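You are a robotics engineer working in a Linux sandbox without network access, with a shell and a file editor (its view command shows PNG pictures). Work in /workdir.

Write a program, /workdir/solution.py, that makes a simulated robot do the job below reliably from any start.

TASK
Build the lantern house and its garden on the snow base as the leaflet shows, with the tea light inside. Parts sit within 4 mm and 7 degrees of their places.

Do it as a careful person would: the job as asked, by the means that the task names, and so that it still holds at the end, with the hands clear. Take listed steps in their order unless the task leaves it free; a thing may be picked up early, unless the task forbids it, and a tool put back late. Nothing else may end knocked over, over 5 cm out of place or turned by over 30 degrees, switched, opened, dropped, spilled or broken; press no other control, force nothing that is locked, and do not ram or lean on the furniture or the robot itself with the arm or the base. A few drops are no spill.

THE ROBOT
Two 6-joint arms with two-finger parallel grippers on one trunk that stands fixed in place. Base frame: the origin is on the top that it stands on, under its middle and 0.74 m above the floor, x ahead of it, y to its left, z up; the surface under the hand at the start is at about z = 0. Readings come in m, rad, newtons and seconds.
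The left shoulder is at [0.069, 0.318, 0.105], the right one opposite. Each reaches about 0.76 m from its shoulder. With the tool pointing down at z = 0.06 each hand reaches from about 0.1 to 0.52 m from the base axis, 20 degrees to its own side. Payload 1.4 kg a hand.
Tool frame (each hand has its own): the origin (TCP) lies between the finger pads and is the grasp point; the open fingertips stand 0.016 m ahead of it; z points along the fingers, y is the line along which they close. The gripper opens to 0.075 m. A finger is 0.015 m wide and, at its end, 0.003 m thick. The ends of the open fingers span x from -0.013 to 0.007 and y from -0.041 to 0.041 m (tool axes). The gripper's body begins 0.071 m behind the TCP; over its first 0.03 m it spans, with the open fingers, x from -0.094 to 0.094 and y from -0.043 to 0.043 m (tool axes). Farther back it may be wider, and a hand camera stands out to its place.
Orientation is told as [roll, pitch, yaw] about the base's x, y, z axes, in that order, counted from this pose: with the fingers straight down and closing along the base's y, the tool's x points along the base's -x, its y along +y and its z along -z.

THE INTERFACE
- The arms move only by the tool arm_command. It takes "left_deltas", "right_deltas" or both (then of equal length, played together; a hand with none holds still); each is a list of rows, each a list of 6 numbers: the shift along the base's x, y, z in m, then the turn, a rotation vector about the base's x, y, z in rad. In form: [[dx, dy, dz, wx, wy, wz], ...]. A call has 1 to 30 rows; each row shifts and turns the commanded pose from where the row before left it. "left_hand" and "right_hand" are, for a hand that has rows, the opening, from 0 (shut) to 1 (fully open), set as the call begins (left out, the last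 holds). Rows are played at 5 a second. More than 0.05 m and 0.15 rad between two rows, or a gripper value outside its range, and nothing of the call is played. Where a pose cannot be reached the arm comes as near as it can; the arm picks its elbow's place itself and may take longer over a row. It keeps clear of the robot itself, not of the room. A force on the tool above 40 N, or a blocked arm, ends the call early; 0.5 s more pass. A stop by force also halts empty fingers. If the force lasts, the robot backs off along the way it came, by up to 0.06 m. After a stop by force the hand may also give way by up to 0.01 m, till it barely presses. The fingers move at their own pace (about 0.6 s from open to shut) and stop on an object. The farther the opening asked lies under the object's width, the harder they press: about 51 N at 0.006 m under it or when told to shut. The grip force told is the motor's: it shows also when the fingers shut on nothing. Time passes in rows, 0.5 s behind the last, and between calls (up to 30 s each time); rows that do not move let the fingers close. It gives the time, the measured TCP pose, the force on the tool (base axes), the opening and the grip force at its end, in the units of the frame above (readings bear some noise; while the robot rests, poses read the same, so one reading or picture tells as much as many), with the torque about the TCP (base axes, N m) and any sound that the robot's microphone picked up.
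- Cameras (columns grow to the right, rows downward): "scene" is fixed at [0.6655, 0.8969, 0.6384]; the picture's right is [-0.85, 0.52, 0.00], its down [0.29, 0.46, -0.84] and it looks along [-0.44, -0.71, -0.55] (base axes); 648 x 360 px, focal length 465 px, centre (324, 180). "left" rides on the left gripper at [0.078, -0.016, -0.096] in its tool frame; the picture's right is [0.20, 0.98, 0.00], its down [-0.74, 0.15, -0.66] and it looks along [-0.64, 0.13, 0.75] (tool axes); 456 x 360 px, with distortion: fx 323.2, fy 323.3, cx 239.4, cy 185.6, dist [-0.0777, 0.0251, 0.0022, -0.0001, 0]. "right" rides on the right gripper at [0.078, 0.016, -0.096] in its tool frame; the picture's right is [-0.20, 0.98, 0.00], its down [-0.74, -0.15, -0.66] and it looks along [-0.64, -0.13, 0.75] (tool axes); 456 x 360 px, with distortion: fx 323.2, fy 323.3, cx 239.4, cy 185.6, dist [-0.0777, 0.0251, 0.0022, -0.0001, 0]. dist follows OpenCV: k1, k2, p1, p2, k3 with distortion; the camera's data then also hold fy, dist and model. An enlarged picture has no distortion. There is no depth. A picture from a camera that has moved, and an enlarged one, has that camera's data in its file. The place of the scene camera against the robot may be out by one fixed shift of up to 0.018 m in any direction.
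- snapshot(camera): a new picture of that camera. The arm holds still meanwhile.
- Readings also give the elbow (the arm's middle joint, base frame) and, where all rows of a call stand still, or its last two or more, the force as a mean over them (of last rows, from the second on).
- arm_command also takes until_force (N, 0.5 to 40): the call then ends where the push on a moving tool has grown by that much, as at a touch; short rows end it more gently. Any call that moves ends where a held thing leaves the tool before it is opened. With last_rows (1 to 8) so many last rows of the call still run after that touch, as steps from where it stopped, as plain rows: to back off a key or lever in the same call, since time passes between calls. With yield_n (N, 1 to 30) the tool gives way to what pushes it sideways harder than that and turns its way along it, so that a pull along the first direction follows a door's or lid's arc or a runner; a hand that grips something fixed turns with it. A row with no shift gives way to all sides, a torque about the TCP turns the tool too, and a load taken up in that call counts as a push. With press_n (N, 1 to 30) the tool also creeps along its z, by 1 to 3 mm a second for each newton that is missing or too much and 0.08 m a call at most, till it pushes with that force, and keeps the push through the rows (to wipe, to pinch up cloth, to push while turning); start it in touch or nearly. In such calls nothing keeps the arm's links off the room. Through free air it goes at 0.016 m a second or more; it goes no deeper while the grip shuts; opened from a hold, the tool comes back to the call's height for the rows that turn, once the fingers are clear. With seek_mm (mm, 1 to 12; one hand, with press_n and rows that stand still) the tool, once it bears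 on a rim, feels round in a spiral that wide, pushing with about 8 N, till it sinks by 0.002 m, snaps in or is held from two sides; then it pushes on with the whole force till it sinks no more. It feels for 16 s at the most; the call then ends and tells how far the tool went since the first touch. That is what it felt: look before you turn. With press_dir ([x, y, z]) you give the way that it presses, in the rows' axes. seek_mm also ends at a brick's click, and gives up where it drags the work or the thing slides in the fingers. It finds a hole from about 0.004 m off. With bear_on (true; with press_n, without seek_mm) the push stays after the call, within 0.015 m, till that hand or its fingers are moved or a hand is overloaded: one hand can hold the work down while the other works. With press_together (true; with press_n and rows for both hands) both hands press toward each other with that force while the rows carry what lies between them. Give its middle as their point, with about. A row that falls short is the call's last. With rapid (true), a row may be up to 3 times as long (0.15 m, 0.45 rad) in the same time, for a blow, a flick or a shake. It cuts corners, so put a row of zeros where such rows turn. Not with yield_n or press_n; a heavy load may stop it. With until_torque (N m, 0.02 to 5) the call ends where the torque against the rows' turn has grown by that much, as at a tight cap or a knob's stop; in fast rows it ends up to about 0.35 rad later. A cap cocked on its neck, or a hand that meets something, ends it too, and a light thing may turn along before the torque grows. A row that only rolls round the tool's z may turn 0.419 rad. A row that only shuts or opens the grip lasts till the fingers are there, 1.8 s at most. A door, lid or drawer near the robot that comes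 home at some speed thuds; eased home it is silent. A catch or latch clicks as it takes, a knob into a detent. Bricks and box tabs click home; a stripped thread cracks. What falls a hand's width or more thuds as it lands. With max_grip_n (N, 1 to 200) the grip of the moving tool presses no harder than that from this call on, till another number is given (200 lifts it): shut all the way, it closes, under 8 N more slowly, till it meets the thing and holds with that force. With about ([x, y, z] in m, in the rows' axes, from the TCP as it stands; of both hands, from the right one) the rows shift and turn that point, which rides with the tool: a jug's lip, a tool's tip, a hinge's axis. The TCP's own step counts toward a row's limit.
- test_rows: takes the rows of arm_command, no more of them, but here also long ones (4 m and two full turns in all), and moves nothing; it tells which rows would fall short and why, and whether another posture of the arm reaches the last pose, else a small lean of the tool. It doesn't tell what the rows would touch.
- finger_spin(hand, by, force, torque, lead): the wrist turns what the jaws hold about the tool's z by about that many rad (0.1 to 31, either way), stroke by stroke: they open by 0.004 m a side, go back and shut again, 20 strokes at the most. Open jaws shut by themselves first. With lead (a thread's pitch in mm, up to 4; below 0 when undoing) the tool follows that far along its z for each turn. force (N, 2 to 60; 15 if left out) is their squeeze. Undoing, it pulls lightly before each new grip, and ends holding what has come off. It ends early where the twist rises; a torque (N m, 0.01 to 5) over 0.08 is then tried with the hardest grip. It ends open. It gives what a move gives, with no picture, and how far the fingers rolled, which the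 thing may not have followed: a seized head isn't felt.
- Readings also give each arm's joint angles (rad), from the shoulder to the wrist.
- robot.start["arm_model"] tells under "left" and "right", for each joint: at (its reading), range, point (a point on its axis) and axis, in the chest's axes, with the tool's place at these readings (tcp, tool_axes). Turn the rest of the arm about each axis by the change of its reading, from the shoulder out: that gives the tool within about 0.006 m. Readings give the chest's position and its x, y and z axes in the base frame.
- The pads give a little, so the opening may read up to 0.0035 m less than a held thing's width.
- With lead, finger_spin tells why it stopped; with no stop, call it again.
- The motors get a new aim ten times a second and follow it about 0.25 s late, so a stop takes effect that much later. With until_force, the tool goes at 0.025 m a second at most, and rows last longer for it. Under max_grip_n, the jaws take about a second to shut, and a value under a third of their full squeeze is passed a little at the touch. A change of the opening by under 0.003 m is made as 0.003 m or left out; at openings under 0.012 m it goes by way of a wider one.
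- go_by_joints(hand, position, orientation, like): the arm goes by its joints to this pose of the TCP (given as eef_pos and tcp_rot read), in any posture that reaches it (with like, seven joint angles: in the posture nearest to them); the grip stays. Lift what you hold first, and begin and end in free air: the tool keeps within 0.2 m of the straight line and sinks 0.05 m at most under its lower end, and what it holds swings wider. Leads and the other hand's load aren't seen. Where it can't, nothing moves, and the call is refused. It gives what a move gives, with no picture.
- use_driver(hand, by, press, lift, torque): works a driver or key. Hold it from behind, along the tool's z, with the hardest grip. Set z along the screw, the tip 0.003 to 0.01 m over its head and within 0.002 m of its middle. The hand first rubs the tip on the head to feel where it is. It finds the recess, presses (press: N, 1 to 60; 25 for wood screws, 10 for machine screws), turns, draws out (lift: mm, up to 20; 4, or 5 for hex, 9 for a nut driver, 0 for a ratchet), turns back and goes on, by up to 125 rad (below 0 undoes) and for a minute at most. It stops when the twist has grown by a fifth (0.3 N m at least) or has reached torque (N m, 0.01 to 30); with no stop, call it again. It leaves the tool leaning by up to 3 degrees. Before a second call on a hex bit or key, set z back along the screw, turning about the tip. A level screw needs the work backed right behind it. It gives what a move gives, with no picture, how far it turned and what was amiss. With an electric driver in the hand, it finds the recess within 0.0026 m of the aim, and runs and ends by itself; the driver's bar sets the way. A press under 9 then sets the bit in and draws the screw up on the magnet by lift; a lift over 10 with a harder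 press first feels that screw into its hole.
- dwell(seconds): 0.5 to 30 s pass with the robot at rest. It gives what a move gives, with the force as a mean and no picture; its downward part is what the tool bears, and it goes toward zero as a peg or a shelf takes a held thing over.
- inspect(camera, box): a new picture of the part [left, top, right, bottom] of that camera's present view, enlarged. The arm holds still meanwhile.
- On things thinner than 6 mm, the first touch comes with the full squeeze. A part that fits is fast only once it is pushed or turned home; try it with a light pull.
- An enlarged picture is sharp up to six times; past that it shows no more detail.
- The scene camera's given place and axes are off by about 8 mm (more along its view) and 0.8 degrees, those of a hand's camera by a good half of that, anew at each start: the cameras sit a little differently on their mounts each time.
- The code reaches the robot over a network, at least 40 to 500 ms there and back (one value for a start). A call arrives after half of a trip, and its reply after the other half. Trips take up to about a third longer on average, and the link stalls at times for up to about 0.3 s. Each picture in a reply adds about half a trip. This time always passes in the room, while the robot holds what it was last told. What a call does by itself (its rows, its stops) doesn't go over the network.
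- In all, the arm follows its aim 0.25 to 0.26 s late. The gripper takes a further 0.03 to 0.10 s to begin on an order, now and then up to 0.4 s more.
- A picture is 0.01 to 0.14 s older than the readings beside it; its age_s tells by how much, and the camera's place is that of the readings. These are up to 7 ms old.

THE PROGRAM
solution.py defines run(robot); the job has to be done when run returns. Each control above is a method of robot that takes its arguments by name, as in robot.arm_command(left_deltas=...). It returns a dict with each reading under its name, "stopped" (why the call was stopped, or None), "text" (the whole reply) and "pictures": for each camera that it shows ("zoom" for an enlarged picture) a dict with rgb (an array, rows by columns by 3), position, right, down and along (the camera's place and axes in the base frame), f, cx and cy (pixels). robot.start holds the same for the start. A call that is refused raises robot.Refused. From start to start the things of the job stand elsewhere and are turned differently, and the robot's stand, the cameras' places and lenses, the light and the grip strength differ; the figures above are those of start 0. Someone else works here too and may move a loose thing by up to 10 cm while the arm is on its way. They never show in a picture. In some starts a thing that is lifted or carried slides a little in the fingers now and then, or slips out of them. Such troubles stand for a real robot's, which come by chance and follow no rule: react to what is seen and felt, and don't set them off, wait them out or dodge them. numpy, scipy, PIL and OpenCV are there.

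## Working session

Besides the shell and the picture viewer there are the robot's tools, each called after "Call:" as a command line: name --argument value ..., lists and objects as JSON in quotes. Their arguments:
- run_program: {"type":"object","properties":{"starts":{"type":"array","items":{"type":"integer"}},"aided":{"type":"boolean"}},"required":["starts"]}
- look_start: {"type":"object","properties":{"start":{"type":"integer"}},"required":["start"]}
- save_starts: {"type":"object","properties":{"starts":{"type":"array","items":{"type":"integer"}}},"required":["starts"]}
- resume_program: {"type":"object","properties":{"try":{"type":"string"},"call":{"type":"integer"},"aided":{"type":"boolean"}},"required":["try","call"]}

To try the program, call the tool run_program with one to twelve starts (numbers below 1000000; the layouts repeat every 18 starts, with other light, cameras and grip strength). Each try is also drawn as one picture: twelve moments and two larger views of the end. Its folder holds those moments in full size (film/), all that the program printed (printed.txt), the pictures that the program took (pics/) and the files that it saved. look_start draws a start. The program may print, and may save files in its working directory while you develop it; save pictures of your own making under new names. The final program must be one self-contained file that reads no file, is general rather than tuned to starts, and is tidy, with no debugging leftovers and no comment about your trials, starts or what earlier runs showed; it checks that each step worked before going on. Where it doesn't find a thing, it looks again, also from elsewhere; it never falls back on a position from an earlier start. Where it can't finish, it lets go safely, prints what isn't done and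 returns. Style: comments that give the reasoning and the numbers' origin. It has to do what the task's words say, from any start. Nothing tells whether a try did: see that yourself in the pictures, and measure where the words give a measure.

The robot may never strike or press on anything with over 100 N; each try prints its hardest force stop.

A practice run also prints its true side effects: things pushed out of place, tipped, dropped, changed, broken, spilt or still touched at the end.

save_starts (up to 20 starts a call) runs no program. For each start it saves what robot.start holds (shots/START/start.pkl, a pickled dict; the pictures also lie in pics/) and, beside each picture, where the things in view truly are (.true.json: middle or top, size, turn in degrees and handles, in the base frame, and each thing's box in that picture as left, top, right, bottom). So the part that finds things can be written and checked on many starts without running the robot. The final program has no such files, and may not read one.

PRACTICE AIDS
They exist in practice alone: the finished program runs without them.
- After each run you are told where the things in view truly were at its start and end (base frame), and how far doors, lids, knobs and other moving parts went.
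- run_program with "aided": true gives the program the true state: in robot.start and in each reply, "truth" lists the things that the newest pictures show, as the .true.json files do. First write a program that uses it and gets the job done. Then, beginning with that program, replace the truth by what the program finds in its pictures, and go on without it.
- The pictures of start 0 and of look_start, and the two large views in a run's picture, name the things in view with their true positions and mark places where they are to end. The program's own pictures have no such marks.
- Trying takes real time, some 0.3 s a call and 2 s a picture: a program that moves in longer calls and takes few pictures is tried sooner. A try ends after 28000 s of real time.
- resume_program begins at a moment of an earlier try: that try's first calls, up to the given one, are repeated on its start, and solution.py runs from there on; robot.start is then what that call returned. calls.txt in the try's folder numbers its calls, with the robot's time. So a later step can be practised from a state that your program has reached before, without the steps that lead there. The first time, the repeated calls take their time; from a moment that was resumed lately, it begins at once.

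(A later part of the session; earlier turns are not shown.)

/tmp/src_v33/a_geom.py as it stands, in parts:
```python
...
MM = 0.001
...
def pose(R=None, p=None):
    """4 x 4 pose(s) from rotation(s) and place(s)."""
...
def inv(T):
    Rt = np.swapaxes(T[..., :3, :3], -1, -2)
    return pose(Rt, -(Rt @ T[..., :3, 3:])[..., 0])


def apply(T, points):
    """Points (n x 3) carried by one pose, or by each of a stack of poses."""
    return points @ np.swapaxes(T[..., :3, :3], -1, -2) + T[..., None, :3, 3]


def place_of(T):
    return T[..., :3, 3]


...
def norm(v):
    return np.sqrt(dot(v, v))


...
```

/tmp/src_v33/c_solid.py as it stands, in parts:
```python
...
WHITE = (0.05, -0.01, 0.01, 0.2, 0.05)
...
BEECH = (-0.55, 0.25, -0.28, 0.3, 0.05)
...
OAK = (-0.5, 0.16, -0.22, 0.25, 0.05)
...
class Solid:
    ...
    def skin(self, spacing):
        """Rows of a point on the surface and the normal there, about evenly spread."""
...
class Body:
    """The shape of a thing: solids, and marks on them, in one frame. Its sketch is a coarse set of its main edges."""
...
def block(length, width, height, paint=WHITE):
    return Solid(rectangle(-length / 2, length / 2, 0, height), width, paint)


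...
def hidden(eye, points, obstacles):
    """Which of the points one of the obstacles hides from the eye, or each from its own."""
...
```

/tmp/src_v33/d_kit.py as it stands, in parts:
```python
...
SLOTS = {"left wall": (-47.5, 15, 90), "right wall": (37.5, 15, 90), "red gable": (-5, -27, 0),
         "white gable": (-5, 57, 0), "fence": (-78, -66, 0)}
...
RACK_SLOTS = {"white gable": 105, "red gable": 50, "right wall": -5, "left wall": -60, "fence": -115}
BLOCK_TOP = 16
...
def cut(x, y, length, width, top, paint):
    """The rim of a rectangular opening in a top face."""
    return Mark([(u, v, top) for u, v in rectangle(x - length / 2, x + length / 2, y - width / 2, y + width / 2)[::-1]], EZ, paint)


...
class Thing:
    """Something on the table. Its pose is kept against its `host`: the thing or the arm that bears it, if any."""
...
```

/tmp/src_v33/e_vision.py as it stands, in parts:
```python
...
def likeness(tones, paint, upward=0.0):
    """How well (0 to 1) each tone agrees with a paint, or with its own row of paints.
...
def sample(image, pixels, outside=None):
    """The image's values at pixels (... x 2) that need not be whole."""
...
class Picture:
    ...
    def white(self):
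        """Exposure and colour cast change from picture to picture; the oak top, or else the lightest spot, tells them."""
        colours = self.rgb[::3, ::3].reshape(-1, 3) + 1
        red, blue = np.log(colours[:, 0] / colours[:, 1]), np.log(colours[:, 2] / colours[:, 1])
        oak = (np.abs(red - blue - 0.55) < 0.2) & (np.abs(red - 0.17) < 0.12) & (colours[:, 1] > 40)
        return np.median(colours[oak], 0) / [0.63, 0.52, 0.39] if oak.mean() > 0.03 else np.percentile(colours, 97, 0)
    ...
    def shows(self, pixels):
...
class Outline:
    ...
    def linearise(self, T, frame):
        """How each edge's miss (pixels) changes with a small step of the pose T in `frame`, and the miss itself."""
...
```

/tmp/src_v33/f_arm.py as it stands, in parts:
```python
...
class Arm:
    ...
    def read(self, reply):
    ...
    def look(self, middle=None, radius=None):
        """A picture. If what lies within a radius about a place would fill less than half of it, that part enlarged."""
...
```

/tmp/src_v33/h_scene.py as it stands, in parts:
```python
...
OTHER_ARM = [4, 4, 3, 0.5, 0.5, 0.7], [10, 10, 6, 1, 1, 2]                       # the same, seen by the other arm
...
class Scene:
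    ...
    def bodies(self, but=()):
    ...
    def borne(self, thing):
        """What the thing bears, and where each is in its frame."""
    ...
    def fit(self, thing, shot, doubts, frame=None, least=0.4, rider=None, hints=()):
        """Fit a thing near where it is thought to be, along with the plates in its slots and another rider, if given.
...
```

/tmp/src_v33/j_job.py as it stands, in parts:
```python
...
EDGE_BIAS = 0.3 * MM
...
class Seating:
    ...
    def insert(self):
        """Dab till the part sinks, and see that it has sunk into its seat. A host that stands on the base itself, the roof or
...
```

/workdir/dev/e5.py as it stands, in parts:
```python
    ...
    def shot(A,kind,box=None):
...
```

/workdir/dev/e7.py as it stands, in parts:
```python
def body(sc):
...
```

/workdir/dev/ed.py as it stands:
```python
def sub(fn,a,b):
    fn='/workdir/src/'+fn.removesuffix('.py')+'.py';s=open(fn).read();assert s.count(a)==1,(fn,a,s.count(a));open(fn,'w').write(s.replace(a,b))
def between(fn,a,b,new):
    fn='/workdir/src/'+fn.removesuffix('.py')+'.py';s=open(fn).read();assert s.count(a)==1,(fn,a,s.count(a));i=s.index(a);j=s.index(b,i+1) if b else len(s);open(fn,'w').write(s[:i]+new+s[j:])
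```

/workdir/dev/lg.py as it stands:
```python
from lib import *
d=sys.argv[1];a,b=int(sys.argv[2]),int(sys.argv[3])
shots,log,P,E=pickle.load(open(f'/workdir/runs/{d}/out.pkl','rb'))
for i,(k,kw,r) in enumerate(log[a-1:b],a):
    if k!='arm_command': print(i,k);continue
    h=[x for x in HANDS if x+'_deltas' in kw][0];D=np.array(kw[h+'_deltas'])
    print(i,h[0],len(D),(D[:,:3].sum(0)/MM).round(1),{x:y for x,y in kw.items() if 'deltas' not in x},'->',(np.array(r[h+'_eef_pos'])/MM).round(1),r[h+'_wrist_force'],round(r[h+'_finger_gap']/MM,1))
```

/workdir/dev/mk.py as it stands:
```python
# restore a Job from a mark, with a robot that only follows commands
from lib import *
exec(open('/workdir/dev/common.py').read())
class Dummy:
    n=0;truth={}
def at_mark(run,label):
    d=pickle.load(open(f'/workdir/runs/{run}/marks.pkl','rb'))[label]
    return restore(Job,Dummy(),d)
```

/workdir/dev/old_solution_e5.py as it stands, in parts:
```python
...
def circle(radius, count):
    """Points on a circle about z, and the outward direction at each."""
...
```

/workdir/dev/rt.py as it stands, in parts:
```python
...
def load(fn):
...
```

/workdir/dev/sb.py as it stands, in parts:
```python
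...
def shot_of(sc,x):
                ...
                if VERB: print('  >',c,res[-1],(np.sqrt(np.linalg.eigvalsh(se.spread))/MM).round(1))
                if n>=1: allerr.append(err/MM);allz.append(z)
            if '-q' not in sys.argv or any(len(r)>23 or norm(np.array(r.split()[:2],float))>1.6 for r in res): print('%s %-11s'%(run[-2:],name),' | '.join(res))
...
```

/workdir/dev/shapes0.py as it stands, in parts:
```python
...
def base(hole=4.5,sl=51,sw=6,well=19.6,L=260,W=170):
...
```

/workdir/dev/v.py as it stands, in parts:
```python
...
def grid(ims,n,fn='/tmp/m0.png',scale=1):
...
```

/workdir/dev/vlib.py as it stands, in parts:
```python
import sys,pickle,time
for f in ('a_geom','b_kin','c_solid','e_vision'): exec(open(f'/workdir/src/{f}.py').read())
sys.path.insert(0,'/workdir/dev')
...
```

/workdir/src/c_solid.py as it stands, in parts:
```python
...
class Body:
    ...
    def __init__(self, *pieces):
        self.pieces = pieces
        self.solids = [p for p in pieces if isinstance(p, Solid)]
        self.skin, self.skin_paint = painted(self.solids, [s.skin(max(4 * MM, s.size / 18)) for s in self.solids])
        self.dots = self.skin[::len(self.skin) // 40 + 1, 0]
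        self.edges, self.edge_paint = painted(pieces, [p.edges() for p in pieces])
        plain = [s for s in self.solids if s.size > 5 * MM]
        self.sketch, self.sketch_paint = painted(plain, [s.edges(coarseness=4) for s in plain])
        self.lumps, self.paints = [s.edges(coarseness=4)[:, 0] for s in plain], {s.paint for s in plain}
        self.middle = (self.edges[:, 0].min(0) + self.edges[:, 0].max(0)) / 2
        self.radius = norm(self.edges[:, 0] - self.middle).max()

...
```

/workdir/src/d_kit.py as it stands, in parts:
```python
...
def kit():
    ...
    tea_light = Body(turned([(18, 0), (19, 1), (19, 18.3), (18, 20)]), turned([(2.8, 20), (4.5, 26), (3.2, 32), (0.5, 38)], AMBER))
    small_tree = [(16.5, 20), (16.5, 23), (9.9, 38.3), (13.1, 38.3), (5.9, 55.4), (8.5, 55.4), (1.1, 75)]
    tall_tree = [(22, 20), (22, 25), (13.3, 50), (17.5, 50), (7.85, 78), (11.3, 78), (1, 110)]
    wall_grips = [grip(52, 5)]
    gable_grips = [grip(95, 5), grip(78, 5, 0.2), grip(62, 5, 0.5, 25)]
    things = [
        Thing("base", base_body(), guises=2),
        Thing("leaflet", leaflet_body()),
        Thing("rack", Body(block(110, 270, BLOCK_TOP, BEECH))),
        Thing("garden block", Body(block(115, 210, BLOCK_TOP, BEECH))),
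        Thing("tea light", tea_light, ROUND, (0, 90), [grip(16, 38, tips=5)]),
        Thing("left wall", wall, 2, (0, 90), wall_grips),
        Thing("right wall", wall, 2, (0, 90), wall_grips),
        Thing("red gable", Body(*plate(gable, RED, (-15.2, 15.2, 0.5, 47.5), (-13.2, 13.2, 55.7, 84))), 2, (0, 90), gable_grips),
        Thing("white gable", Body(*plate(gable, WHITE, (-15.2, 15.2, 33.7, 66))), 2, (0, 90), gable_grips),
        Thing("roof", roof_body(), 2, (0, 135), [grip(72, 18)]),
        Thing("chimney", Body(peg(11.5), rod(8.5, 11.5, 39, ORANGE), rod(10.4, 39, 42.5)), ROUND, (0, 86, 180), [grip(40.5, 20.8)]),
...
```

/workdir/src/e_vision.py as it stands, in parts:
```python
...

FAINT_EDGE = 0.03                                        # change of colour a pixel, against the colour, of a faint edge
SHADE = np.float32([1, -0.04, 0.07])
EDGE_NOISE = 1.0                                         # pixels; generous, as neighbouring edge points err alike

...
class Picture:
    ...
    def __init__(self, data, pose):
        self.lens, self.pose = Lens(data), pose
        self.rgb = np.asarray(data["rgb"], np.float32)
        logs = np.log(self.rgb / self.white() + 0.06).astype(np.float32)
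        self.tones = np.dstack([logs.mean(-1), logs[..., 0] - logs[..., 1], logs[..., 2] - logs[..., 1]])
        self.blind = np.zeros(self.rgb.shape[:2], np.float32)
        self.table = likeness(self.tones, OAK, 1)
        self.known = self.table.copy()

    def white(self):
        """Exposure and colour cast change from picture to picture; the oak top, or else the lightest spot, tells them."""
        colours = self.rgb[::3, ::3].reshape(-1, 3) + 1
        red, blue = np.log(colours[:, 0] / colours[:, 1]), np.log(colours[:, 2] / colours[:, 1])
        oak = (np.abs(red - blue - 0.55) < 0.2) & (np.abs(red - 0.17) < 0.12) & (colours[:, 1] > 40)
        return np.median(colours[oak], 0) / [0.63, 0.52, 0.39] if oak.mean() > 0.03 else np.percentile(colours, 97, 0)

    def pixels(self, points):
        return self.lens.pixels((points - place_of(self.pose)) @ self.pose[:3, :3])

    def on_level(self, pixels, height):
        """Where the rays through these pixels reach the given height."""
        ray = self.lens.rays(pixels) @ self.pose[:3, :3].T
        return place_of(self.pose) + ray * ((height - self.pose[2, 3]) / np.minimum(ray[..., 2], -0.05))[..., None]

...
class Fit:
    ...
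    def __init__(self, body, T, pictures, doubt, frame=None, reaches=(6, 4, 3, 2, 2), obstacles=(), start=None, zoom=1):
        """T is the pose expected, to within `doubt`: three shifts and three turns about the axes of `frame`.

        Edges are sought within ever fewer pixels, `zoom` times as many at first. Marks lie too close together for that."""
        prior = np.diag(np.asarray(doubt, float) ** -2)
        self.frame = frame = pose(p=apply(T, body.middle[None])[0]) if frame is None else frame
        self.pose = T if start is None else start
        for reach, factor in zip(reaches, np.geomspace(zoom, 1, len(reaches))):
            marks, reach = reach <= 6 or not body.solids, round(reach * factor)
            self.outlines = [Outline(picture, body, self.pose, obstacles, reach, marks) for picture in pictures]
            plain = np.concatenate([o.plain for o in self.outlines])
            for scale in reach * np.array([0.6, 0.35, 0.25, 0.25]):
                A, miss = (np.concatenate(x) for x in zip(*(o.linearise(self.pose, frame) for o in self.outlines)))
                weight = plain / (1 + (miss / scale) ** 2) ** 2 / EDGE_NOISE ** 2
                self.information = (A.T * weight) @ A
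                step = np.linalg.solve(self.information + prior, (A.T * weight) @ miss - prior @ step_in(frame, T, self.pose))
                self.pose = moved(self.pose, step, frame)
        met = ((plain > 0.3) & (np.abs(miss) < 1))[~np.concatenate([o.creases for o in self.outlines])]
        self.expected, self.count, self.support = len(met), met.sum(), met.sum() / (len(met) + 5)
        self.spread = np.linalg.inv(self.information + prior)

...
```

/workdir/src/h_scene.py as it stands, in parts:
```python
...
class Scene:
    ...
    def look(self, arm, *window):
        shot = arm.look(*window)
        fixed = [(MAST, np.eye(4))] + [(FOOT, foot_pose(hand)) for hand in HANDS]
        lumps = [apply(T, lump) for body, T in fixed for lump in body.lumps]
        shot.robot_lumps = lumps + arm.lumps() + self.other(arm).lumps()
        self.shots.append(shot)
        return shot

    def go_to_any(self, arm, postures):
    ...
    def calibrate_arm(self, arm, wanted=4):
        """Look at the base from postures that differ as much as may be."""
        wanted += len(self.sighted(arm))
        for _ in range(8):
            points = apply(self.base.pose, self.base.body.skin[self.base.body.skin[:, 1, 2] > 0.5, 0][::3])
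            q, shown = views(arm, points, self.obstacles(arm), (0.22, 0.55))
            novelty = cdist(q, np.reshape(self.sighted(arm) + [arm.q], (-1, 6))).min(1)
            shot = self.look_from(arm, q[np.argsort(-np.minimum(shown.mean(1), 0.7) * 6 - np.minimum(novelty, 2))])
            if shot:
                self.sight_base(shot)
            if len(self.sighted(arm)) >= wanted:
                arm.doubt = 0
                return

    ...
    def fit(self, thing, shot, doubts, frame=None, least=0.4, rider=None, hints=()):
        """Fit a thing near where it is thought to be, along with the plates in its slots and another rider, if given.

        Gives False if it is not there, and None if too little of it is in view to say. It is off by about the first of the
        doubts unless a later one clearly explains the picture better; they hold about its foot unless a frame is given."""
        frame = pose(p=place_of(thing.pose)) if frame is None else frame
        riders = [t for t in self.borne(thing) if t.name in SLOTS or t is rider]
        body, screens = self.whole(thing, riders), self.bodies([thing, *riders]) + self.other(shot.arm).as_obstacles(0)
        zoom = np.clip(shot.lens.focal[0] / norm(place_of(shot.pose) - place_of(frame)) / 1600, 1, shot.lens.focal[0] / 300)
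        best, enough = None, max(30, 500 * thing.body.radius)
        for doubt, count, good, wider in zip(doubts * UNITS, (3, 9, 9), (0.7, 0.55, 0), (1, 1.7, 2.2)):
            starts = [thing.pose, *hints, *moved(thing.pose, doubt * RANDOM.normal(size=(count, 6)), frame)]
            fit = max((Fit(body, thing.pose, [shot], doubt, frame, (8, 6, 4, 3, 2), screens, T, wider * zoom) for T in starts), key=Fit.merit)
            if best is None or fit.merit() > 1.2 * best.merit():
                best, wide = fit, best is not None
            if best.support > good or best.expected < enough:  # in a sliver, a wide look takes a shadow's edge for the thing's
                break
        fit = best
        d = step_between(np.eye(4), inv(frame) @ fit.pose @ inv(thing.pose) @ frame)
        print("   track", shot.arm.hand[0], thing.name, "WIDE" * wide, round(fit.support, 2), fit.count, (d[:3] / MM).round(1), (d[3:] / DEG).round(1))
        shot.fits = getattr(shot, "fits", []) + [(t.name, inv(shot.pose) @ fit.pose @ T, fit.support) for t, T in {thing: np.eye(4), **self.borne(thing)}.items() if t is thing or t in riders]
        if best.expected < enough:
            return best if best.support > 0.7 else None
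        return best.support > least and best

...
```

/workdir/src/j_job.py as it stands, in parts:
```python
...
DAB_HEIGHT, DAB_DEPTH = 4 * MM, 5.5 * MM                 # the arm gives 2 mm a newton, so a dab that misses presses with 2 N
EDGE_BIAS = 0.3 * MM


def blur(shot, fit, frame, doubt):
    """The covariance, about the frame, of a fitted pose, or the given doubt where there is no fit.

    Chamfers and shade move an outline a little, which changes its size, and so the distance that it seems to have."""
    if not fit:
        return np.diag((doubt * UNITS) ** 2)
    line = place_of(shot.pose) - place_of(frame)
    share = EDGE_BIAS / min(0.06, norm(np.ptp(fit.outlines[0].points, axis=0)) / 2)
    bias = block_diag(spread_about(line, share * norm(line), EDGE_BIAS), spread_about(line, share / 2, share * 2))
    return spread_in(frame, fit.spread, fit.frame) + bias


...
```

```bash
cd /workdir && python - <<'EOF'
import sys;sys.path.insert(0,'dev')
from ed import *
sub('e_vision','''        logs = np.log(self.rgb / self.white() + 0.06).astype(np.float32)
        self.tones = np.dstack([logs.mean(-1), logs[..., 0] - logs[..., 1], logs[..., 2] - logs[..., 1]])
        self.blind = np.zeros(self.rgb.shape[:2], np.float32)
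        self.table = likeness(self.tones, OAK, 1)
        self.known = self.table.copy()
''','''        self.blind = np.zeros(self.rgb.shape[:2], np.float32)
        self.scale_to(self.white())
        self.table = likeness(self.tones, OAK, 1)
        self.known = self.table.copy()

    def scale_to(self, white):
        logs = np.log(self.rgb / white + 0.06).astype(np.float32)
        self.tones = np.dstack([logs.mean(-1), logs[..., 0] - logs[..., 1], logs[..., 2] - logs[..., 1]])

    def balance(self, points):
        """Glare on the oak misleads; where these points of a white top are in view, the lighter ones tell white better."""
        pixels = self.pixels(points)
        pixels = pixels[self.shows(pixels)]
        tones = sample(self.tones, pixels)
        pixels = pixels[(norm(tones[:, 1:]) < 0.2) & (tones[:, 0] > -0.9)]
        if len(pixels) > 10:
            self.scale_to(np.percentile(sample(self.rgb, pixels), PCT, 0))
''')
sub('e_vision','FAINT_EDGE = ','import os;PCT=float(os.environ.get("PCT",80))\nFAINT_EDGE = ')
sub('h_scene','''        self.shots.append(shot)
        return shot
''','''        if self.base.found:
            top = apply(self.base.pose, self.base.body.top)
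            shot.balance(top[~hidden(place_of(shot.pose), top, self.bodies([self.base]))])
        self.shots.append(shot)
        return shot
''')
sub('h_scene','self.base.body.skin[self.base.body.skin[:, 1, 2] > 0.5, 0][::3]','self.base.body.top[::3]')
sub('c_solid','''        self.dots = self.skin[::len(self.skin) // 40 + 1, 0]
''','''        self.dots, self.top = self.skin[::len(self.skin) // 40 + 1, 0], self.skin[self.skin[:, 1, 2] > 0.5, 0]
''')
EOF
cd dev; export OMP_NUM_THREADS=1; (timeout 560 python sb.py -q 030_start25 030_start21 031_start39 > /tmp/a.txt 2>&1 &  timeout 560 python sb.py -q 033_start20 033_start23 > /tmp/b.txt 2>&1; wait); cat /tmp/a.txt /tmp/b.txt
```

```text
25 left wall   -0.6 1.5 0.8      z2.8 | -0.1 0.4 0.6      z1.0 | 0.1 0.3 0.7       z1.0
25 white gable 1.6 -0.5 -1.0     z2.1 | 1.2 0.3 -0.5      z1.7 | -0.1 0.5 -0.6     z1.3
25 hat         2.1 0.2 -0.5      z3.3 | 1.8 0.4 -0.8      z3.4 | 0.7 0.4 -0.2      z1.4
39 tea light   1.9 -0.3 0.5      z3.5 | 1.2 -0.2 0.4      z2.2 | 0.8 -0.6 0.5      z2.0
39 right wall  -1.1 -1.8 0.8     z3.4 | 0.2 -0.3 0.6      z1.1 | 0.1 -0.5 0.6      z1.0
39 white gable -2.3 -0.1 0.0     z2.4 | -0.7 -0.0 -0.6    z1.0 | -1.5 0.2 0.3      z1.4
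39 roof        -2.3 1.9 0.1      z3.7 | -0.3 1.7 -0.0     z1.7 | 0.7 -0.1 1.3      z2.6
poised: rms [0.59 0.54 0.54] lateral median 0.51 max 1.84 z median 1.1 max 3.4 time 201
{'n': 90, 'fused': 86, 'wide': 5, 'lost': 0} support [0.67 0.78 0.86] lateral 75/90 [0.86 1.46]
20 snowman     -0.5 1.5 3.3      z6.0 | 0.5 0.4 2.9       z2.2 | the base is not where it was
20 snowman     0.5 0.3 -0.4      z1.1 | 0.7 -0.5 -0.2     z1.5 | 3.3 -2.7 -0.0     z4.4
20 fence       1.1 -0.2 -1.6     z2.4 | 1.5 -0.3 -0.4     z1.9 | the rack is not where it was
20 fence       -2.0 2.7 -2.1     z2.7 | -2.9 2.3 -2.6     z2.2 | -3.3 1.9 -2.5     z1.7
23 tea light   4.5 6.5 0.3       z13.8 | 5.1 7.1 0.1       z15.3 | 0.3 -2.7 -4.5     z4.2
23 tea light   1.2 -0.8 0.6      z2.5 | 1.9 0.1 -0.0      z3.3 | 0.5 -0.4 0.3      z1.0
23 tall tree   0.5 -63.6 1.8     z78.5 | 1.1 -62.9 2.1     z77.6 | 0.3 -63.2 0.5     z81.7
23 tall tree   0.6 -63.5 1.3     z104.3 | 1.2 -62.5 1.5     z74.2 | 0.1 -63.3 0.6     z81.0
poised: rms [ 1.24 17.86  1.1 ] lateral median 0.76 max 63.27 z median 1.4 max 81.7 time 165
{'n': 76, 'fused': 71, 'wide': 10, 'lost': 2} support [0.48 0.76 0.86] lateral 75/90 [1.18 4.76]
```

```bash
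cd /workdir/dev; export OMP_NUM_THREADS=1; python sb.py -v 033_start20 snowman fence | cut -c1-120; python lg.py 033_start20 445 490 | grep -v " [lr] " | tr '\n' ' '
```

```text
   track l base  0.59 23 [-2.5 -0.1  0.1] [0. 0. 0.]
   track r base  0.59 169 [-5.   0.1 -0.5] [0.3 0.3 0.3]
   track r snowman  0.59 84 [2.3 1.  2.5] [-0.4 -0.4  0.1]
   track l snowman  0.73 81 [-1.1  0.  -1. ] [-0.1  0.4 -0. ]
   fused [ 2.3  1.3  1.9 -0.4 -0.1  0.1] [ 0.4  0.7 -0.2 -0.3  0.1 -0. ] 1.3
  > 379 -0.4 1.5 3.2      z6.0 [0.4 0.5 2.3]
   track l base  0.79 22 [ 0.2  1.  -0.2] [-0.   0.   0.2]
   track r base  0.52 107 [ 7.2 21.7 -9.2] [0.2 0.  0.3]
   track r snowman WIDE 0.52 68 [-0.7 -9.3  2.7] [-4.6  1.9 -0.3]
   track l snowman  0.68 75 [-0.5  0.2  0.5] [-0. -0. -0.]
   fused [ 1.4 -1.3  0.  -2.3  0.6  0.1] [-2.2 -7.5  3.2 -2.3  1.3 -0.5] 4.6
  > 383 2.4 0.3 2.9       z3.7 [0.8 1.1 1.3]
   track l base  0.67 20 [ 0.6 -0.5  0.1] [-0.   0.   0.1]
   track r base WIDE 0.05 7 [-6.6 -1.2  0.2] [ 1.1  0.9 -3.3]
20 snowman     -0.4 1.5 3.2      z6.0 | 2.4 0.3 2.9       z3.7 | the base is not where it was
   track l base  0.81 26 [-2.6  1.4 -0.2] [ 0.  -0.  -0.2]
   track r base  0.69 197 [-1.5  0.4  1. ] [0.3 0.1 0.1]
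   track r snowman  0.6 81 [-1.1  0.3  1.3] [-0.2  1.1  0.1]
   track l snowman  0.7 80 [-0.3  0.3 -0.1] [ 0.7 -0.5  0.1]
   fused [-0.3  0.9  1.2  0.   0.2 -0.1] [-0.3 -0.2  0.1 -0.1  0.2  0.1] 1.0
  > 409 0.5 0.3 -0.4      z1.1 [0.4 0.5 0.7]
   track l base  0.71 24 [ 0.1  0.8 -0.2] [0. 0. 0.]
   track r base  0.62 133 [0.7 0.1 0.7] [ 0.  -0.1 -0. ]
   track r snowman  0.63 87 [-0.5  0.1 -0. ] [-0.2  0.4  0.1]
   track l snowman  0.71 80 [-0.2  0.1  0.1] [-0.  -0.2 -0. ]
   fused [-0.3  0.3  0.1  0.1  0.2 -0. ] [-0.2  0.  -0.  -0.1  0.2  0.2] 0.7
  > 415 0.7 -0.5 -0.2     z1.4 [0.4 0.4 0.7]
   track l base  0.6 21 [-0.1 -0.7  0.1] [ 0.  -0.  -0.1]
   track r base WIDE 0.69 96 [ 7.8 16.4 -5.3] [-0.3 -0.1 -0.1]
   track r snowman WIDE 0.61 78 [ -3.8 -10.9   3.8] [-1.3  1.2 -0.2]
   track l snowman  0.67 75 [-0.1  0.1  0.1] [0.1 0.  0. ]
   fused [ 0.4 -3.6  0.4 -0.6  0.6 -0.2] [-4.2 -7.3  3.5 -0.8  0.6 -0. ] 2.4
  > 423 3.5 -2.9 0.1      z4.5 [0.5 0.6 2.4]
20 snowman     0.5 0.3 -0.4      z1.1 | 0.7 -0.5 -0.2     z1.4 | 3.5 -2.9 0.1      z4.5
   track l rack  0.47 56 [ 2.8  0.7 -0.9] [-0.   0.1 -0.3]
   track r rack  0.71 45 [ 3.4 -0.7  3. ] [ 0.2  0.  -0.1]
   track r fence  0.84 162 [1.2 0.2 1.8] [-0.   0.4  0.2]
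   track l fence  0.65 69 [ 1.5 -0.2  1.2] [ 0.4  0.1 -0.1]
   fused [-0.1  0.1  3.4  0.4 -0.2  0.3] [ 1.5  1.3  0.  -0.1  0.9  0. ] 4.3
  > 448 1.1 -0.2 -1.6     z2.4 [0.7 0.7 1.7]
   track l rack WIDE 0.39 60 [ 6.9 10.2 -4.8] [-0.5 -0.1  0.1]
   track r rack  0.75 38 [ 0.7 -0.   0.1] [ 0.   0.1 -0.1]
   track r fence  0.74 141 [ 0.4 -0.1  0.8] [-0.3  1.1  0. ]
   track l fence  0.87 82 [-1.3  0.4 -1.1] [-1.   0.   0.1]
   fused [ 0.1 -1.6 -0.3 -0.6  0.2 -0. ] [ 0.6  0.2 -0.4 -0.2  0.1 -0.2] 0.8
  > 452 1.5 -0.3 -0.4     z1.9 [0.5 0.5 2.6]
   track l rack WIDE 0.39 64 [ 7.2  8.6 -5.1] [-0.6 -0.1 -0.4]
   track r rack  0.0 0 [-0.  0. -0.] [0. 0. 0.]
20 fence       1.1 -0.2 -1.6     z2.4 | 1.5 -0.3 -0.4     z1.9 | the rack is not where it was
   track l rack  0.42 48 [ 3.4  3.7 -0.7] [-0.1  0.1  0.1]
   track r rack  0.84 77 [ 2.8 -1.8  2.2] [ 0.2 -0.1 -0. ]
   track r fence  0.88 161 [ 1.2  1.  -1. ] [-0.   0.   0.2]
   track l fence  0.78 73 [ 0.4 -0.   1. ] [-0.7 -0.3 -0.1]
   fused [-0.1 -0.1  0.7 -0.5 -0.1 -0.2] [ 1.6  0.8 -0.7 -0.1 -0.2 -0.1] 1.1
  > 467 1.7 0.5 -0.2      z2.7 [0.4 0.4 1. ]
   track l rack WIDE 0.44 68 [ 7.7  8.5 -5.5] [-0.6 -0.1 -0.3]
   track r rack  0.62 46 [ 1.1 -0.   0.5] [ 0.1 -0.1 -0.1]
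   track l fence  0.86 82 [-0.1 -0.1  0.7] [-0.1 -0.1  0. ]
  > 474 12.7 -0.7 4.5     z10.7 [0.5 0.7 2.2]
   track l rack  0.4 65 [ 0.5  0.2 -0.7] [-0.   0.  -0.4]
   track r rack  0.58 43 [ 1.5 -0.6  1.3] [ 0.2 -0.  -0.1]
20 fence       1.7 0.5 -0.2      z2.7 | 12.7 -0.7 4.5     z10.7 | the rack is not where it was
poised: rms [6.05 1.35 2.41] lateral median 2.42 max 12.76 z median 3.7 max 10.7 time 39
445 snapshot 446 inspect 448 snapshot 449 inspect 452 snapshot 453 inspect 458 snapshot 459 inspect 463 snapshot 467 snapshot 468 inspect 474 snapshot 475 inspect 482 snapshot 483 inspect 487 snapshot 488 inspect Traceback (most recent call last):
  File "/workdir/dev/sb.py", line 44, in <module>
    print(stat,'support',np.percentile(sup,[5,25,50]).round(2),'lateral 75/90',np.percentile(norm(e[:,:2]),[75,90]).round(2))
                         ~~~~~~~~~~~~~^^^^^^^^^^^^^^^
    return _quantile_unchecked(
        a, q, axis, out, overwrite_input, method, keepdims, weights)
    return _ureduce(a,
                    func=_quantile_ureduce_func,
    ...<5 lines>...
                    overwrite_input=overwrite_input,
                    method=method)
    r = func(a, **kwargs)
    result = _quantile(arr,
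                       quantiles=q,
    ...<2 lines>...
                       out=out,
                       weights=wgt)
    slices_having_nans = np.isnan(arr[-1, ...])
                                  ~~~^^^^^^^^^
IndexError: index -1 is out of bounds for axis 0 with size 0
```

```bash
cd /workdir && python - <<'EOF'
import sys;sys.path.insert(0,'dev')
from ed import *
sub('d_kit','''Thing("rack", Body(block(110, 270, BLOCK_TOP, BEECH))),''','''Thing("rack", Body(block(110, 270, BLOCK_TOP, BEECH), *(cut(0, y, 50.4, 5.4, BLOCK_TOP, BEECH) for y in RACK_SLOTS.values()))),''')
sub('h_scene','''        riders = [t for t in self.borne(thing) if t.name in SLOTS or t is rider]
''','''        roofed = self.things["roof"].host is thing           # the roof may make the walls lean
        riders = [t for t in self.borne(thing) if t.name in SLOTS and not roofed or t is rider]
''')
EOF
cd dev; python sh2.py 033_start20 448 452 453 463 474 475
```

```text
(no output)
```

View /tmp/m0.png

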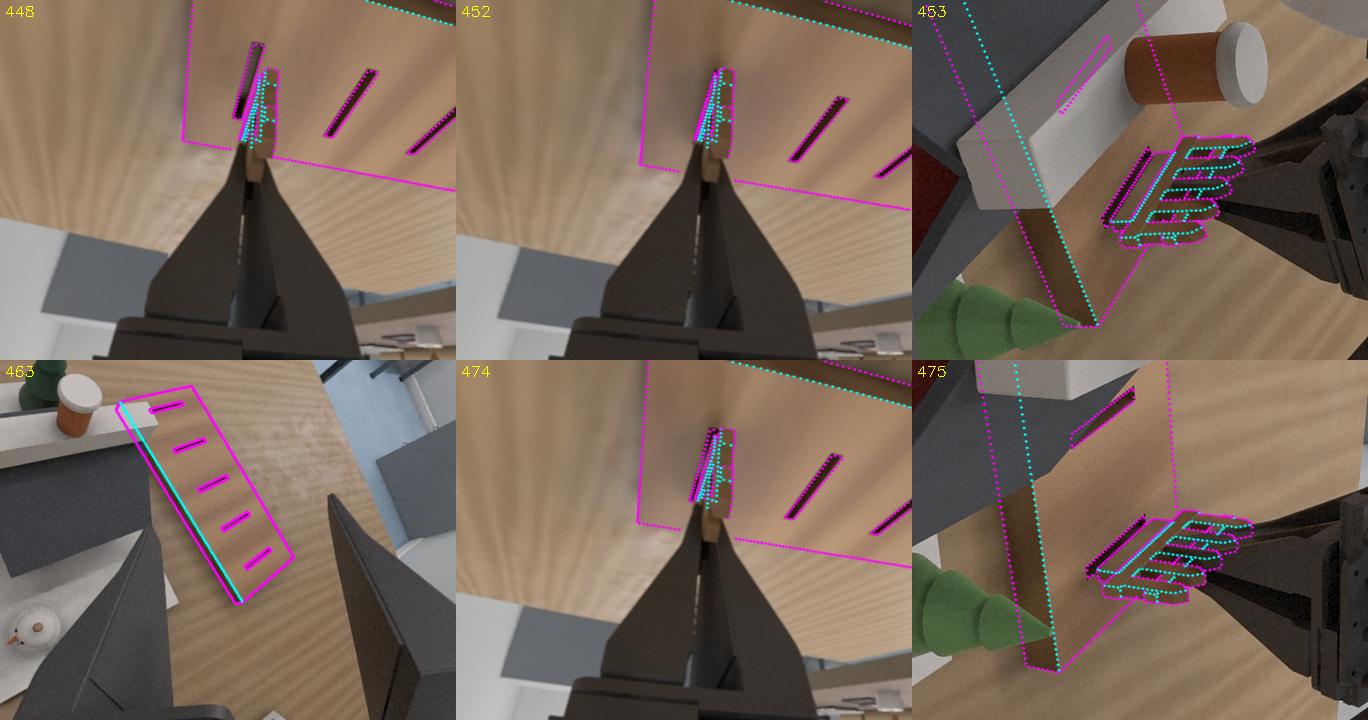

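```bash
cd /workdir && python - <<'EOF'
import sys;sys.path.insert(0,'dev')
from ed import *
sub('e_vision','''        met = ((plain > 0.3) & (np.abs(miss) < 1))[''','''        slack = np.maximum(1, EDGE_BIAS * norm(A[:, :3]))
        met = ((plain > 0.3) & (np.abs(miss) < slack))[''')
sub('e_vision','''EDGE_NOISE = 1.0 ''','''EDGE_BIAS = 0.4 * MM                                     # chamfers and shade move an outline by this much
EDGE_NOISE = 1.0 ''')
sub('j_job','EDGE_BIAS = 0.3 * MM\n','')
sub('j_job','''    Chamfers and shade move an outline a little, which changes its size, and so the distance that it seems to have."""''','''    An outline that is a little off changes the size, and so the distance that the thing seems to have."""''')
EOF
cd dev; sed -i 's/if n>=1: allerr/if n>=1 and norm(err)<0.03: allerr/' sb.py; export OMP_NUM_THREADS=1; (timeout 560 python sb.py -q 030_start25 030_start21 031_start39 > /tmp/a.txt 2>&1 &  timeout 560 python sb.py -q 033_start20 033_start23 > /tmp/b.txt 2>&1; wait); cat /tmp/a.txt /tmp/b.txt
```

```text
25 left wall   -0.6 1.5 0.9      z2.4 | -0.1 0.4 0.6      z0.8 | 0.1 0.4 0.7       z0.8
25 white gable 1.7 -0.5 -1.0     z2.0 | 1.4 0.3 -0.6      z1.7 | 0.1 0.5 -0.9      z1.2
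25 hat         2.1 0.2 -0.6      z3.0 | 1.7 0.5 -0.9      z3.1 | 0.6 0.5 -0.3      z1.3
39 tea light   1.9 -0.3 0.5      z3.0 | 1.2 -0.2 0.4      z2.0 | 0.9 -0.6 0.4      z1.8
39 right wall  -1.1 -1.8 0.8     z2.9 | 0.3 -0.4 0.6      z1.0 | 0.1 -0.5 0.5      z0.8
39 white gable -2.3 -0.1 0.0     z2.2 | -1.1 -0.0 -0.3    z1.0 | -1.7 0.1 0.5      z1.4
poised: rms [0.65 0.45 0.61] lateral median 0.51 max 1.80 z median 1.0 max 3.1 time 175
{'n': 90, 'fused': 83, 'wide': 9, 'lost': 0} support [0.67 0.8  0.87] lateral 75/90 [1.04 1.33]
20 snowman     -0.5 1.6 3.5      z5.4 | 0.3 0.5 3.2       z2.0 | the base is not where it was
20 snowman     0.5 0.3 -0.3      z0.9 | 0.7 -0.6 -0.1     z1.3 | 3.1 -2.4 -0.3     z3.7
20 fence       1.3 -0.2 -1.8     z2.7 | 1.6 0.2 -0.6      z2.5 | 0.1 -0.0 -0.1     z0.1
20 fence       2.0 0.4 -0.0      z2.6 | 1.6 -0.0 -0.1     z2.0 | 0.2 -0.2 -0.3     z0.7
23 tea light   4.5 6.5 0.3       z11.9 | 5.1 7.1 0.1       z13.2 | 0.4 -2.6 -4.3     z3.4
23 tea light   1.2 -0.8 0.6      z2.1 | 1.9 0.1 -0.0      z2.9 | 0.5 -0.4 0.3      z0.9
23 tall tree   0.2 -62.4 1.5     z60.5 | 0.2 -62.4 1.4     z20.3 | 0.2 -63.2 0.4     z71.9
23 tall tree   0.0 -63.4 0.7     z78.1 | 0.1 -63.3 0.4     z20.5 | 0.3 -62.8 0.9     z88.4
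poised: rms [1.08 1.21 0.93] lateral median 0.59 max 8.75 z median 1.1 max 13.2 time 161
{'n': 77, 'fused': 64, 'wide': 10, 'lost': 1} support [0.55 0.77 0.86] lateral 75/90 [0.97 1.58]
```

```bash
cd /workdir/dev; export OMP_NUM_THREADS=1; (python sb.py -v 033_start20 snowman tree star hat 2>&1| cut -c1-100 | grep -v "track l\|fused" > /tmp/a.txt & python sb.py -v 033_start23 031_start39 tree star snowman 2>&1| cut -c1-100 | grep "track . base\|^[0-9]" | grep -v "track l" > /tmp/b.txt; wait); grep -v "^ *File\|^    [a-z~^.)]\|^      " /tmp/a.txt /tmp/b.txt -h
```

```text
   track r base  0.94 116 [-0.3  0.8  1.2] [ 0.2 -0.2  0.1]
   track r tall tree  0.74 126 [-1.   1.4  2. ] [-0.7  0.7 -0. ]
  > 285 0.6 0.1 -0.0      z0.9 [0.5 0.5 0.8]
   track r base  0.87 103 [ 0.  -0.3  1.2] [-0.  0.  0.]
   track r tall tree  0.7 124 [-0.5  0.   0.7] [ 0.4 -0.1 -0. ]
  > 290 1.1 0.0 0.0       z1.7 [0.5 0.6 0.8]
   track r base  0.86 96 [ 0.6 -0.   1.3] [ 0.  -0.  -0.1]
   track r tall tree  0.75 117 [ 0.3  0.9 -0.5] [0.2 0.2 0. ]
  > 296 0.3 0.3 0.1       z0.6 [0.5 0.6 0.9]
20 tall tree   0.6 0.1 -0.0      z0.9 | 1.1 0.0 0.0       z1.7 | 0.3 0.3 0.1       z0.6
   track r base  0.69 50 [-0.3  0.3  0.4] [ 0.2 -0.   0.3]
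  > 317 0.7 -0.2 0.7      z1.2 [0.7 0.7 2.5]
   track r base  0.7 60 [-1.2  0.1  1.7] [ 0.2 -0.   0.2]
   track r small tree  0.6 66 [-0.1 -0.2 -1.5] [-0.2 -2.2  0. ]
  > 322 -0.3 -0.7 0.0     z1.0 [0.5 0.5 0.9]
   track r base WIDE 0.75 51 [ 2.7  7.8 -4.4] [1.1 1.5 0.1]
   track r small tree  0.46 51 [ 0.7 -0.9  2. ] [-1.6 -1.7  0. ]
  > 327 0.3 -0.0 -0.5     z0.4 [0.7 0.7 2.2]
20 small tree  0.7 -0.2 0.7      z1.2 | -0.3 -0.7 0.0     z1.0 | 0.3 -0.0 -0.5     z0.4
   track r base  0.78 119 [-1.7  0.1  1.1] [ 0.2 -0.1  0.1]
   track r star  0.68 103 [ 0.9 -2.2 -1.7] [ 0.   0.1 -0. ]
  > 346 1.2 0.2 0.3       z1.8 [0.6 0.6 2.5]
   track r base  0.78 118 [0.5 0.2 0.3] [ 0.1  0.  -0. ]
   track r star  0.69 105 [-0.2 -0.5 -0.1] [0.  0.1 0. ]
  > 350 1.0 0.6 0.4       z1.7 [0.6 0.6 2.5]
   track r base  0.76 110 [0.7 0.1 0.7] [ 0.1 -0.  -0. ]
   track r star  0.7 92 [-0.6  0.6  0.1] [0.6 0.4 0.1]
  > 356 0.1 -0.1 0.7      z0.6 [0.6 1.  2.6]
20 star        1.2 0.2 0.3       z1.8 | 1.0 0.6 0.4       z1.7 | 0.1 -0.1 0.7      z0.6
   track r base  0.42 58 [-2.5  0.4 -0.7] [0.2 0.3 0.3]
  > 379 0.6 0.8 1.2       z1.2 [0.8 0.8 2.8]
   track r base WIDE 0.58 69 [ 13.5  25.5 -14.9] [ 1.1 -1.  -0.5]
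   track r snowman  0.47 52 [-2.3  2.3  3.8] [-0.9  0.6  0. ]
  > 383 1.0 -0.3 1.4      z1.7 [0.8 0.8 2.8]
   track r base WIDE 0.05 9 [ 5.2 -5.  -3.7] [-0.7 -0.6  1.7]
20 snowman     0.6 0.8 1.2       z1.2 | 1.0 -0.3 1.4      z1.7 | the base is not where it was
   track r base  0.67 66 [-0.6  1.9  0.2] [0.4 0.3 0.1]
   track r snowman  0.61 85 [-1.5 -0.1  1.5] [-0.7  1.1  0.1]
  > 409 0.5 0.3 -0.3      z0.9 [0.5 0.6 0.8]
   track r base  0.44 55 [ 1.8  1.5 -0. ] [-0.2 -0.3 -0.1]
  > 415 1.2 -0.6 -0.2     z1.3 [0.7 0.8 2.8]
   track r base  0.68 53 [ 7.   6.  -0.3] [-0.3 -0.3  0.1]
  > 423 1.1 -0.6 -0.5     z0.4 [2.3 3.  3.2]
20 snowman     0.5 0.3 -0.3      z0.9 | 1.2 -0.6 -0.2     z1.3 | 1.1 -0.6 -0.5     z0.4
poised: rms [0.83 0.44 0.59] lateral median 1.03 max 1.36 z median 1.0 max 1.7 time 27
Traceback (most recent call last):
IndexError: index -1 is out of bounds for axis 0 with size 0
   track r base  0.67 53 [-1.2 -0.   0.2] [0.1 0.3 0.2]
   track r base  0.7 50 [-2.6  3.9 -1.6] [ 0.1 -0.2 -0.1]
   track r base  0.02 1 [-1.1  0.4  0.3] [-0.  0. -0.]
23 tall tree   0.8 -62.8 0.7     z20.4 | 0.6 -61.8 1.6     z62.1 | 0.2 -63.1 0.4     z72.4
   track r base  0.69 51 [-1.5  0.1 -1.1] [-0.2  0.4 -0.1]
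   track r base  0.64 45 [-2.9  3.7 -2.6] [-0.2 -0.2 -0.3]
   track r base  0.79 106 [ 4.4 -1.1  3.9] [-0.1  0.1 -0.2]
23 tall tree   0.0 -63.4 0.7     z78.1 | 0.2 -63.4 1.0     z20.6 | 0.0 -63.2 0.3     z90.1
   track r base  0.86 125 [ 3.2 -1.9  4.2] [-0.1  0.2 -0.2]
   track r base  0.74 122 [-0.7 -0.5  0.7] [-0.1 -0.   0. ]
   track r base  0.8 117 [ 0.2 -0.1  0.1] [-0. -0. -0.]
23 tall tree   1.4 -0.3 0.5      z1.8 | -0.0 -0.3 0.0     z0.4 | 0.2 -0.3 0.2      z0.4
   track r base  0.68 47 [-0.7  2.  -0.6] [0.  0.1 0.3]
   track r base  0.61 34 [-1.9  3.4 -0.8] [-0.1 -0.3  0.2]
   track r base  0.7 30 [-1.4  3.1 -0.6] [-0.1 -0.2  0.1]
23 tall tree   -0.2 0.0 -0.3     z0.3 | -0.3 -0.2 -0.2    z0.2 | -0.4 0.3 -0.1     z0.6
   track r base  0.94 74 [ 4.5 -0.2  2.4] [-0.1  0.1  0.5]
   track r base  0.86 96 [ 1.   0.3 -0.2] [ 0.1 -0.2  0. ]
   track r base  0.89 93 [ 0.4  0.2 -0. ] [ 0.1 -0.   0. ]
39 tall tree   0.1 0.2 0.7       z1.0 | -0.0 0.2 0.6      z0.8 | 0.1 0.1 0.4       z0.6
   track r base  0.89 48 [ 3.2 -0.7 -1.1] [ 0.  -0.   0.2]
   track r base  0.87 40 [-0.5  0.8  0. ] [0.  0.  0.3]
   track r base  0.82 36 [-0.4  0.7 -0.1] [0.  0.  0.2]
39 small tree  -1.1 -0.7 0.2     z1.9 | -0.5 -0.1 0.3     z0.9 | 0.5 0.4 0.0       z0.8
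   track r base  0.68 13 [ 2.9 -0.2 -0.2] [-0.   0.  -0.2]
   track r base  0.84 26 [ 0.1  0.4 -0.4] [-0.  -0.  -0.3]
   track r base  0.88 35 [-0.3 -0.1 -0.6] [-0.  -0.  -0.2]
39 star        0.2 -0.3 -0.1     z0.4 | 0.3 -0.2 0.1      z0.5 | 0.1 -0.3 0.5      z0.4
   track r base  0.9 57 [0.9 1.1 0.8] [ 0.1 -0.  -0.1]
   track r base  0.59 41 [0.4 0.1 0.2] [ 0. -0.  0.]
   track r base  0.62 40 [ 0.5  0.  -0.3] [ 0.1 -0.  -0.1]
39 snowman     -0.4 -0.1 0.1     z0.6 | -0.2 -0.2 -0.2    z0.5 | 0.1 0.1 -0.1      z0.1
```

```bash
cd /workdir/dev; cat > x6.py <<'EOF'
from mk import *
exec(open('sb.py').read().split('def shot_of')[1].join(['def shot_of','']).split('stat=dict')[0])
run='033_start20';shots,log,P,E=pickle.load(open(f'/workdir/runs/{run}/out.pkl','rb'));calls=[i for i,x in enumerate(log,1) if x[0] in('snapshot','inspect')];at=dict(zip(calls,shots))
sc=at_mark(run,'over snowman');ims=[]
x0=at[380];T0=x0[4]@[T for n,T,s in x0[10] if n=='base'][0];C0=inv(T0)@x0[4]
for c in (380,384,393):
    sh=shot_of(sc,at[c]);sc.arms[0].reading=at[c-1][9];sc.arms[1].look=lambda *w:sh;sh=sc.look(sc.arms[1]);sh.pose=sc.base.pose@C0
    f=sc.fit(sc.base,sh,OTHER_ARM[:1],pose(p=place_of(sc.things['snowman'].home.pose)),0.0)
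    o=f.outlines[0];Z=1.5;im=cv2.resize(gam(sh.rgb,0.75),None,fx=Z,fy=Z,interpolation=cv2.INTER_CUBIC)
    A,miss=o.linearise(f.pose,f.frame);px=sh.pixels(apply(f.pose,o.points))
    for p,t,pl,m,cr in zip(px,o.targets,o.plain,miss,o.creases):
        cv2.circle(im,tuple(np.round((p+.5)*Z).astype(int)),2,(0,255,0) if pl>0.3 and abs(m)<1.5 else (255,0,0) if pl>0.3 else (0,0,255),-1)
    ims.append(im);ims.append(cv2.resize((np.dstack([likeness(sh.tones,WHITE,u) for u in (1,0.5,0)])*255).astype(np.uint8),None,fx=Z,fy=Z))
grid(ims[::2]+ims[1::2],3)
EOF
python x6.py
```

```text
   track r base  0.51 56 [ 0.1  0.5 -0.4] [-0.   0.1 -0. ]
   track r base  0.38 45 [ 0.6  0.4 -0.1] [-0.   0.1 -0. ]
   track r base  0.85 66 [ 4.5  4.5 -0.4] [0.  0.1 0.1]
```

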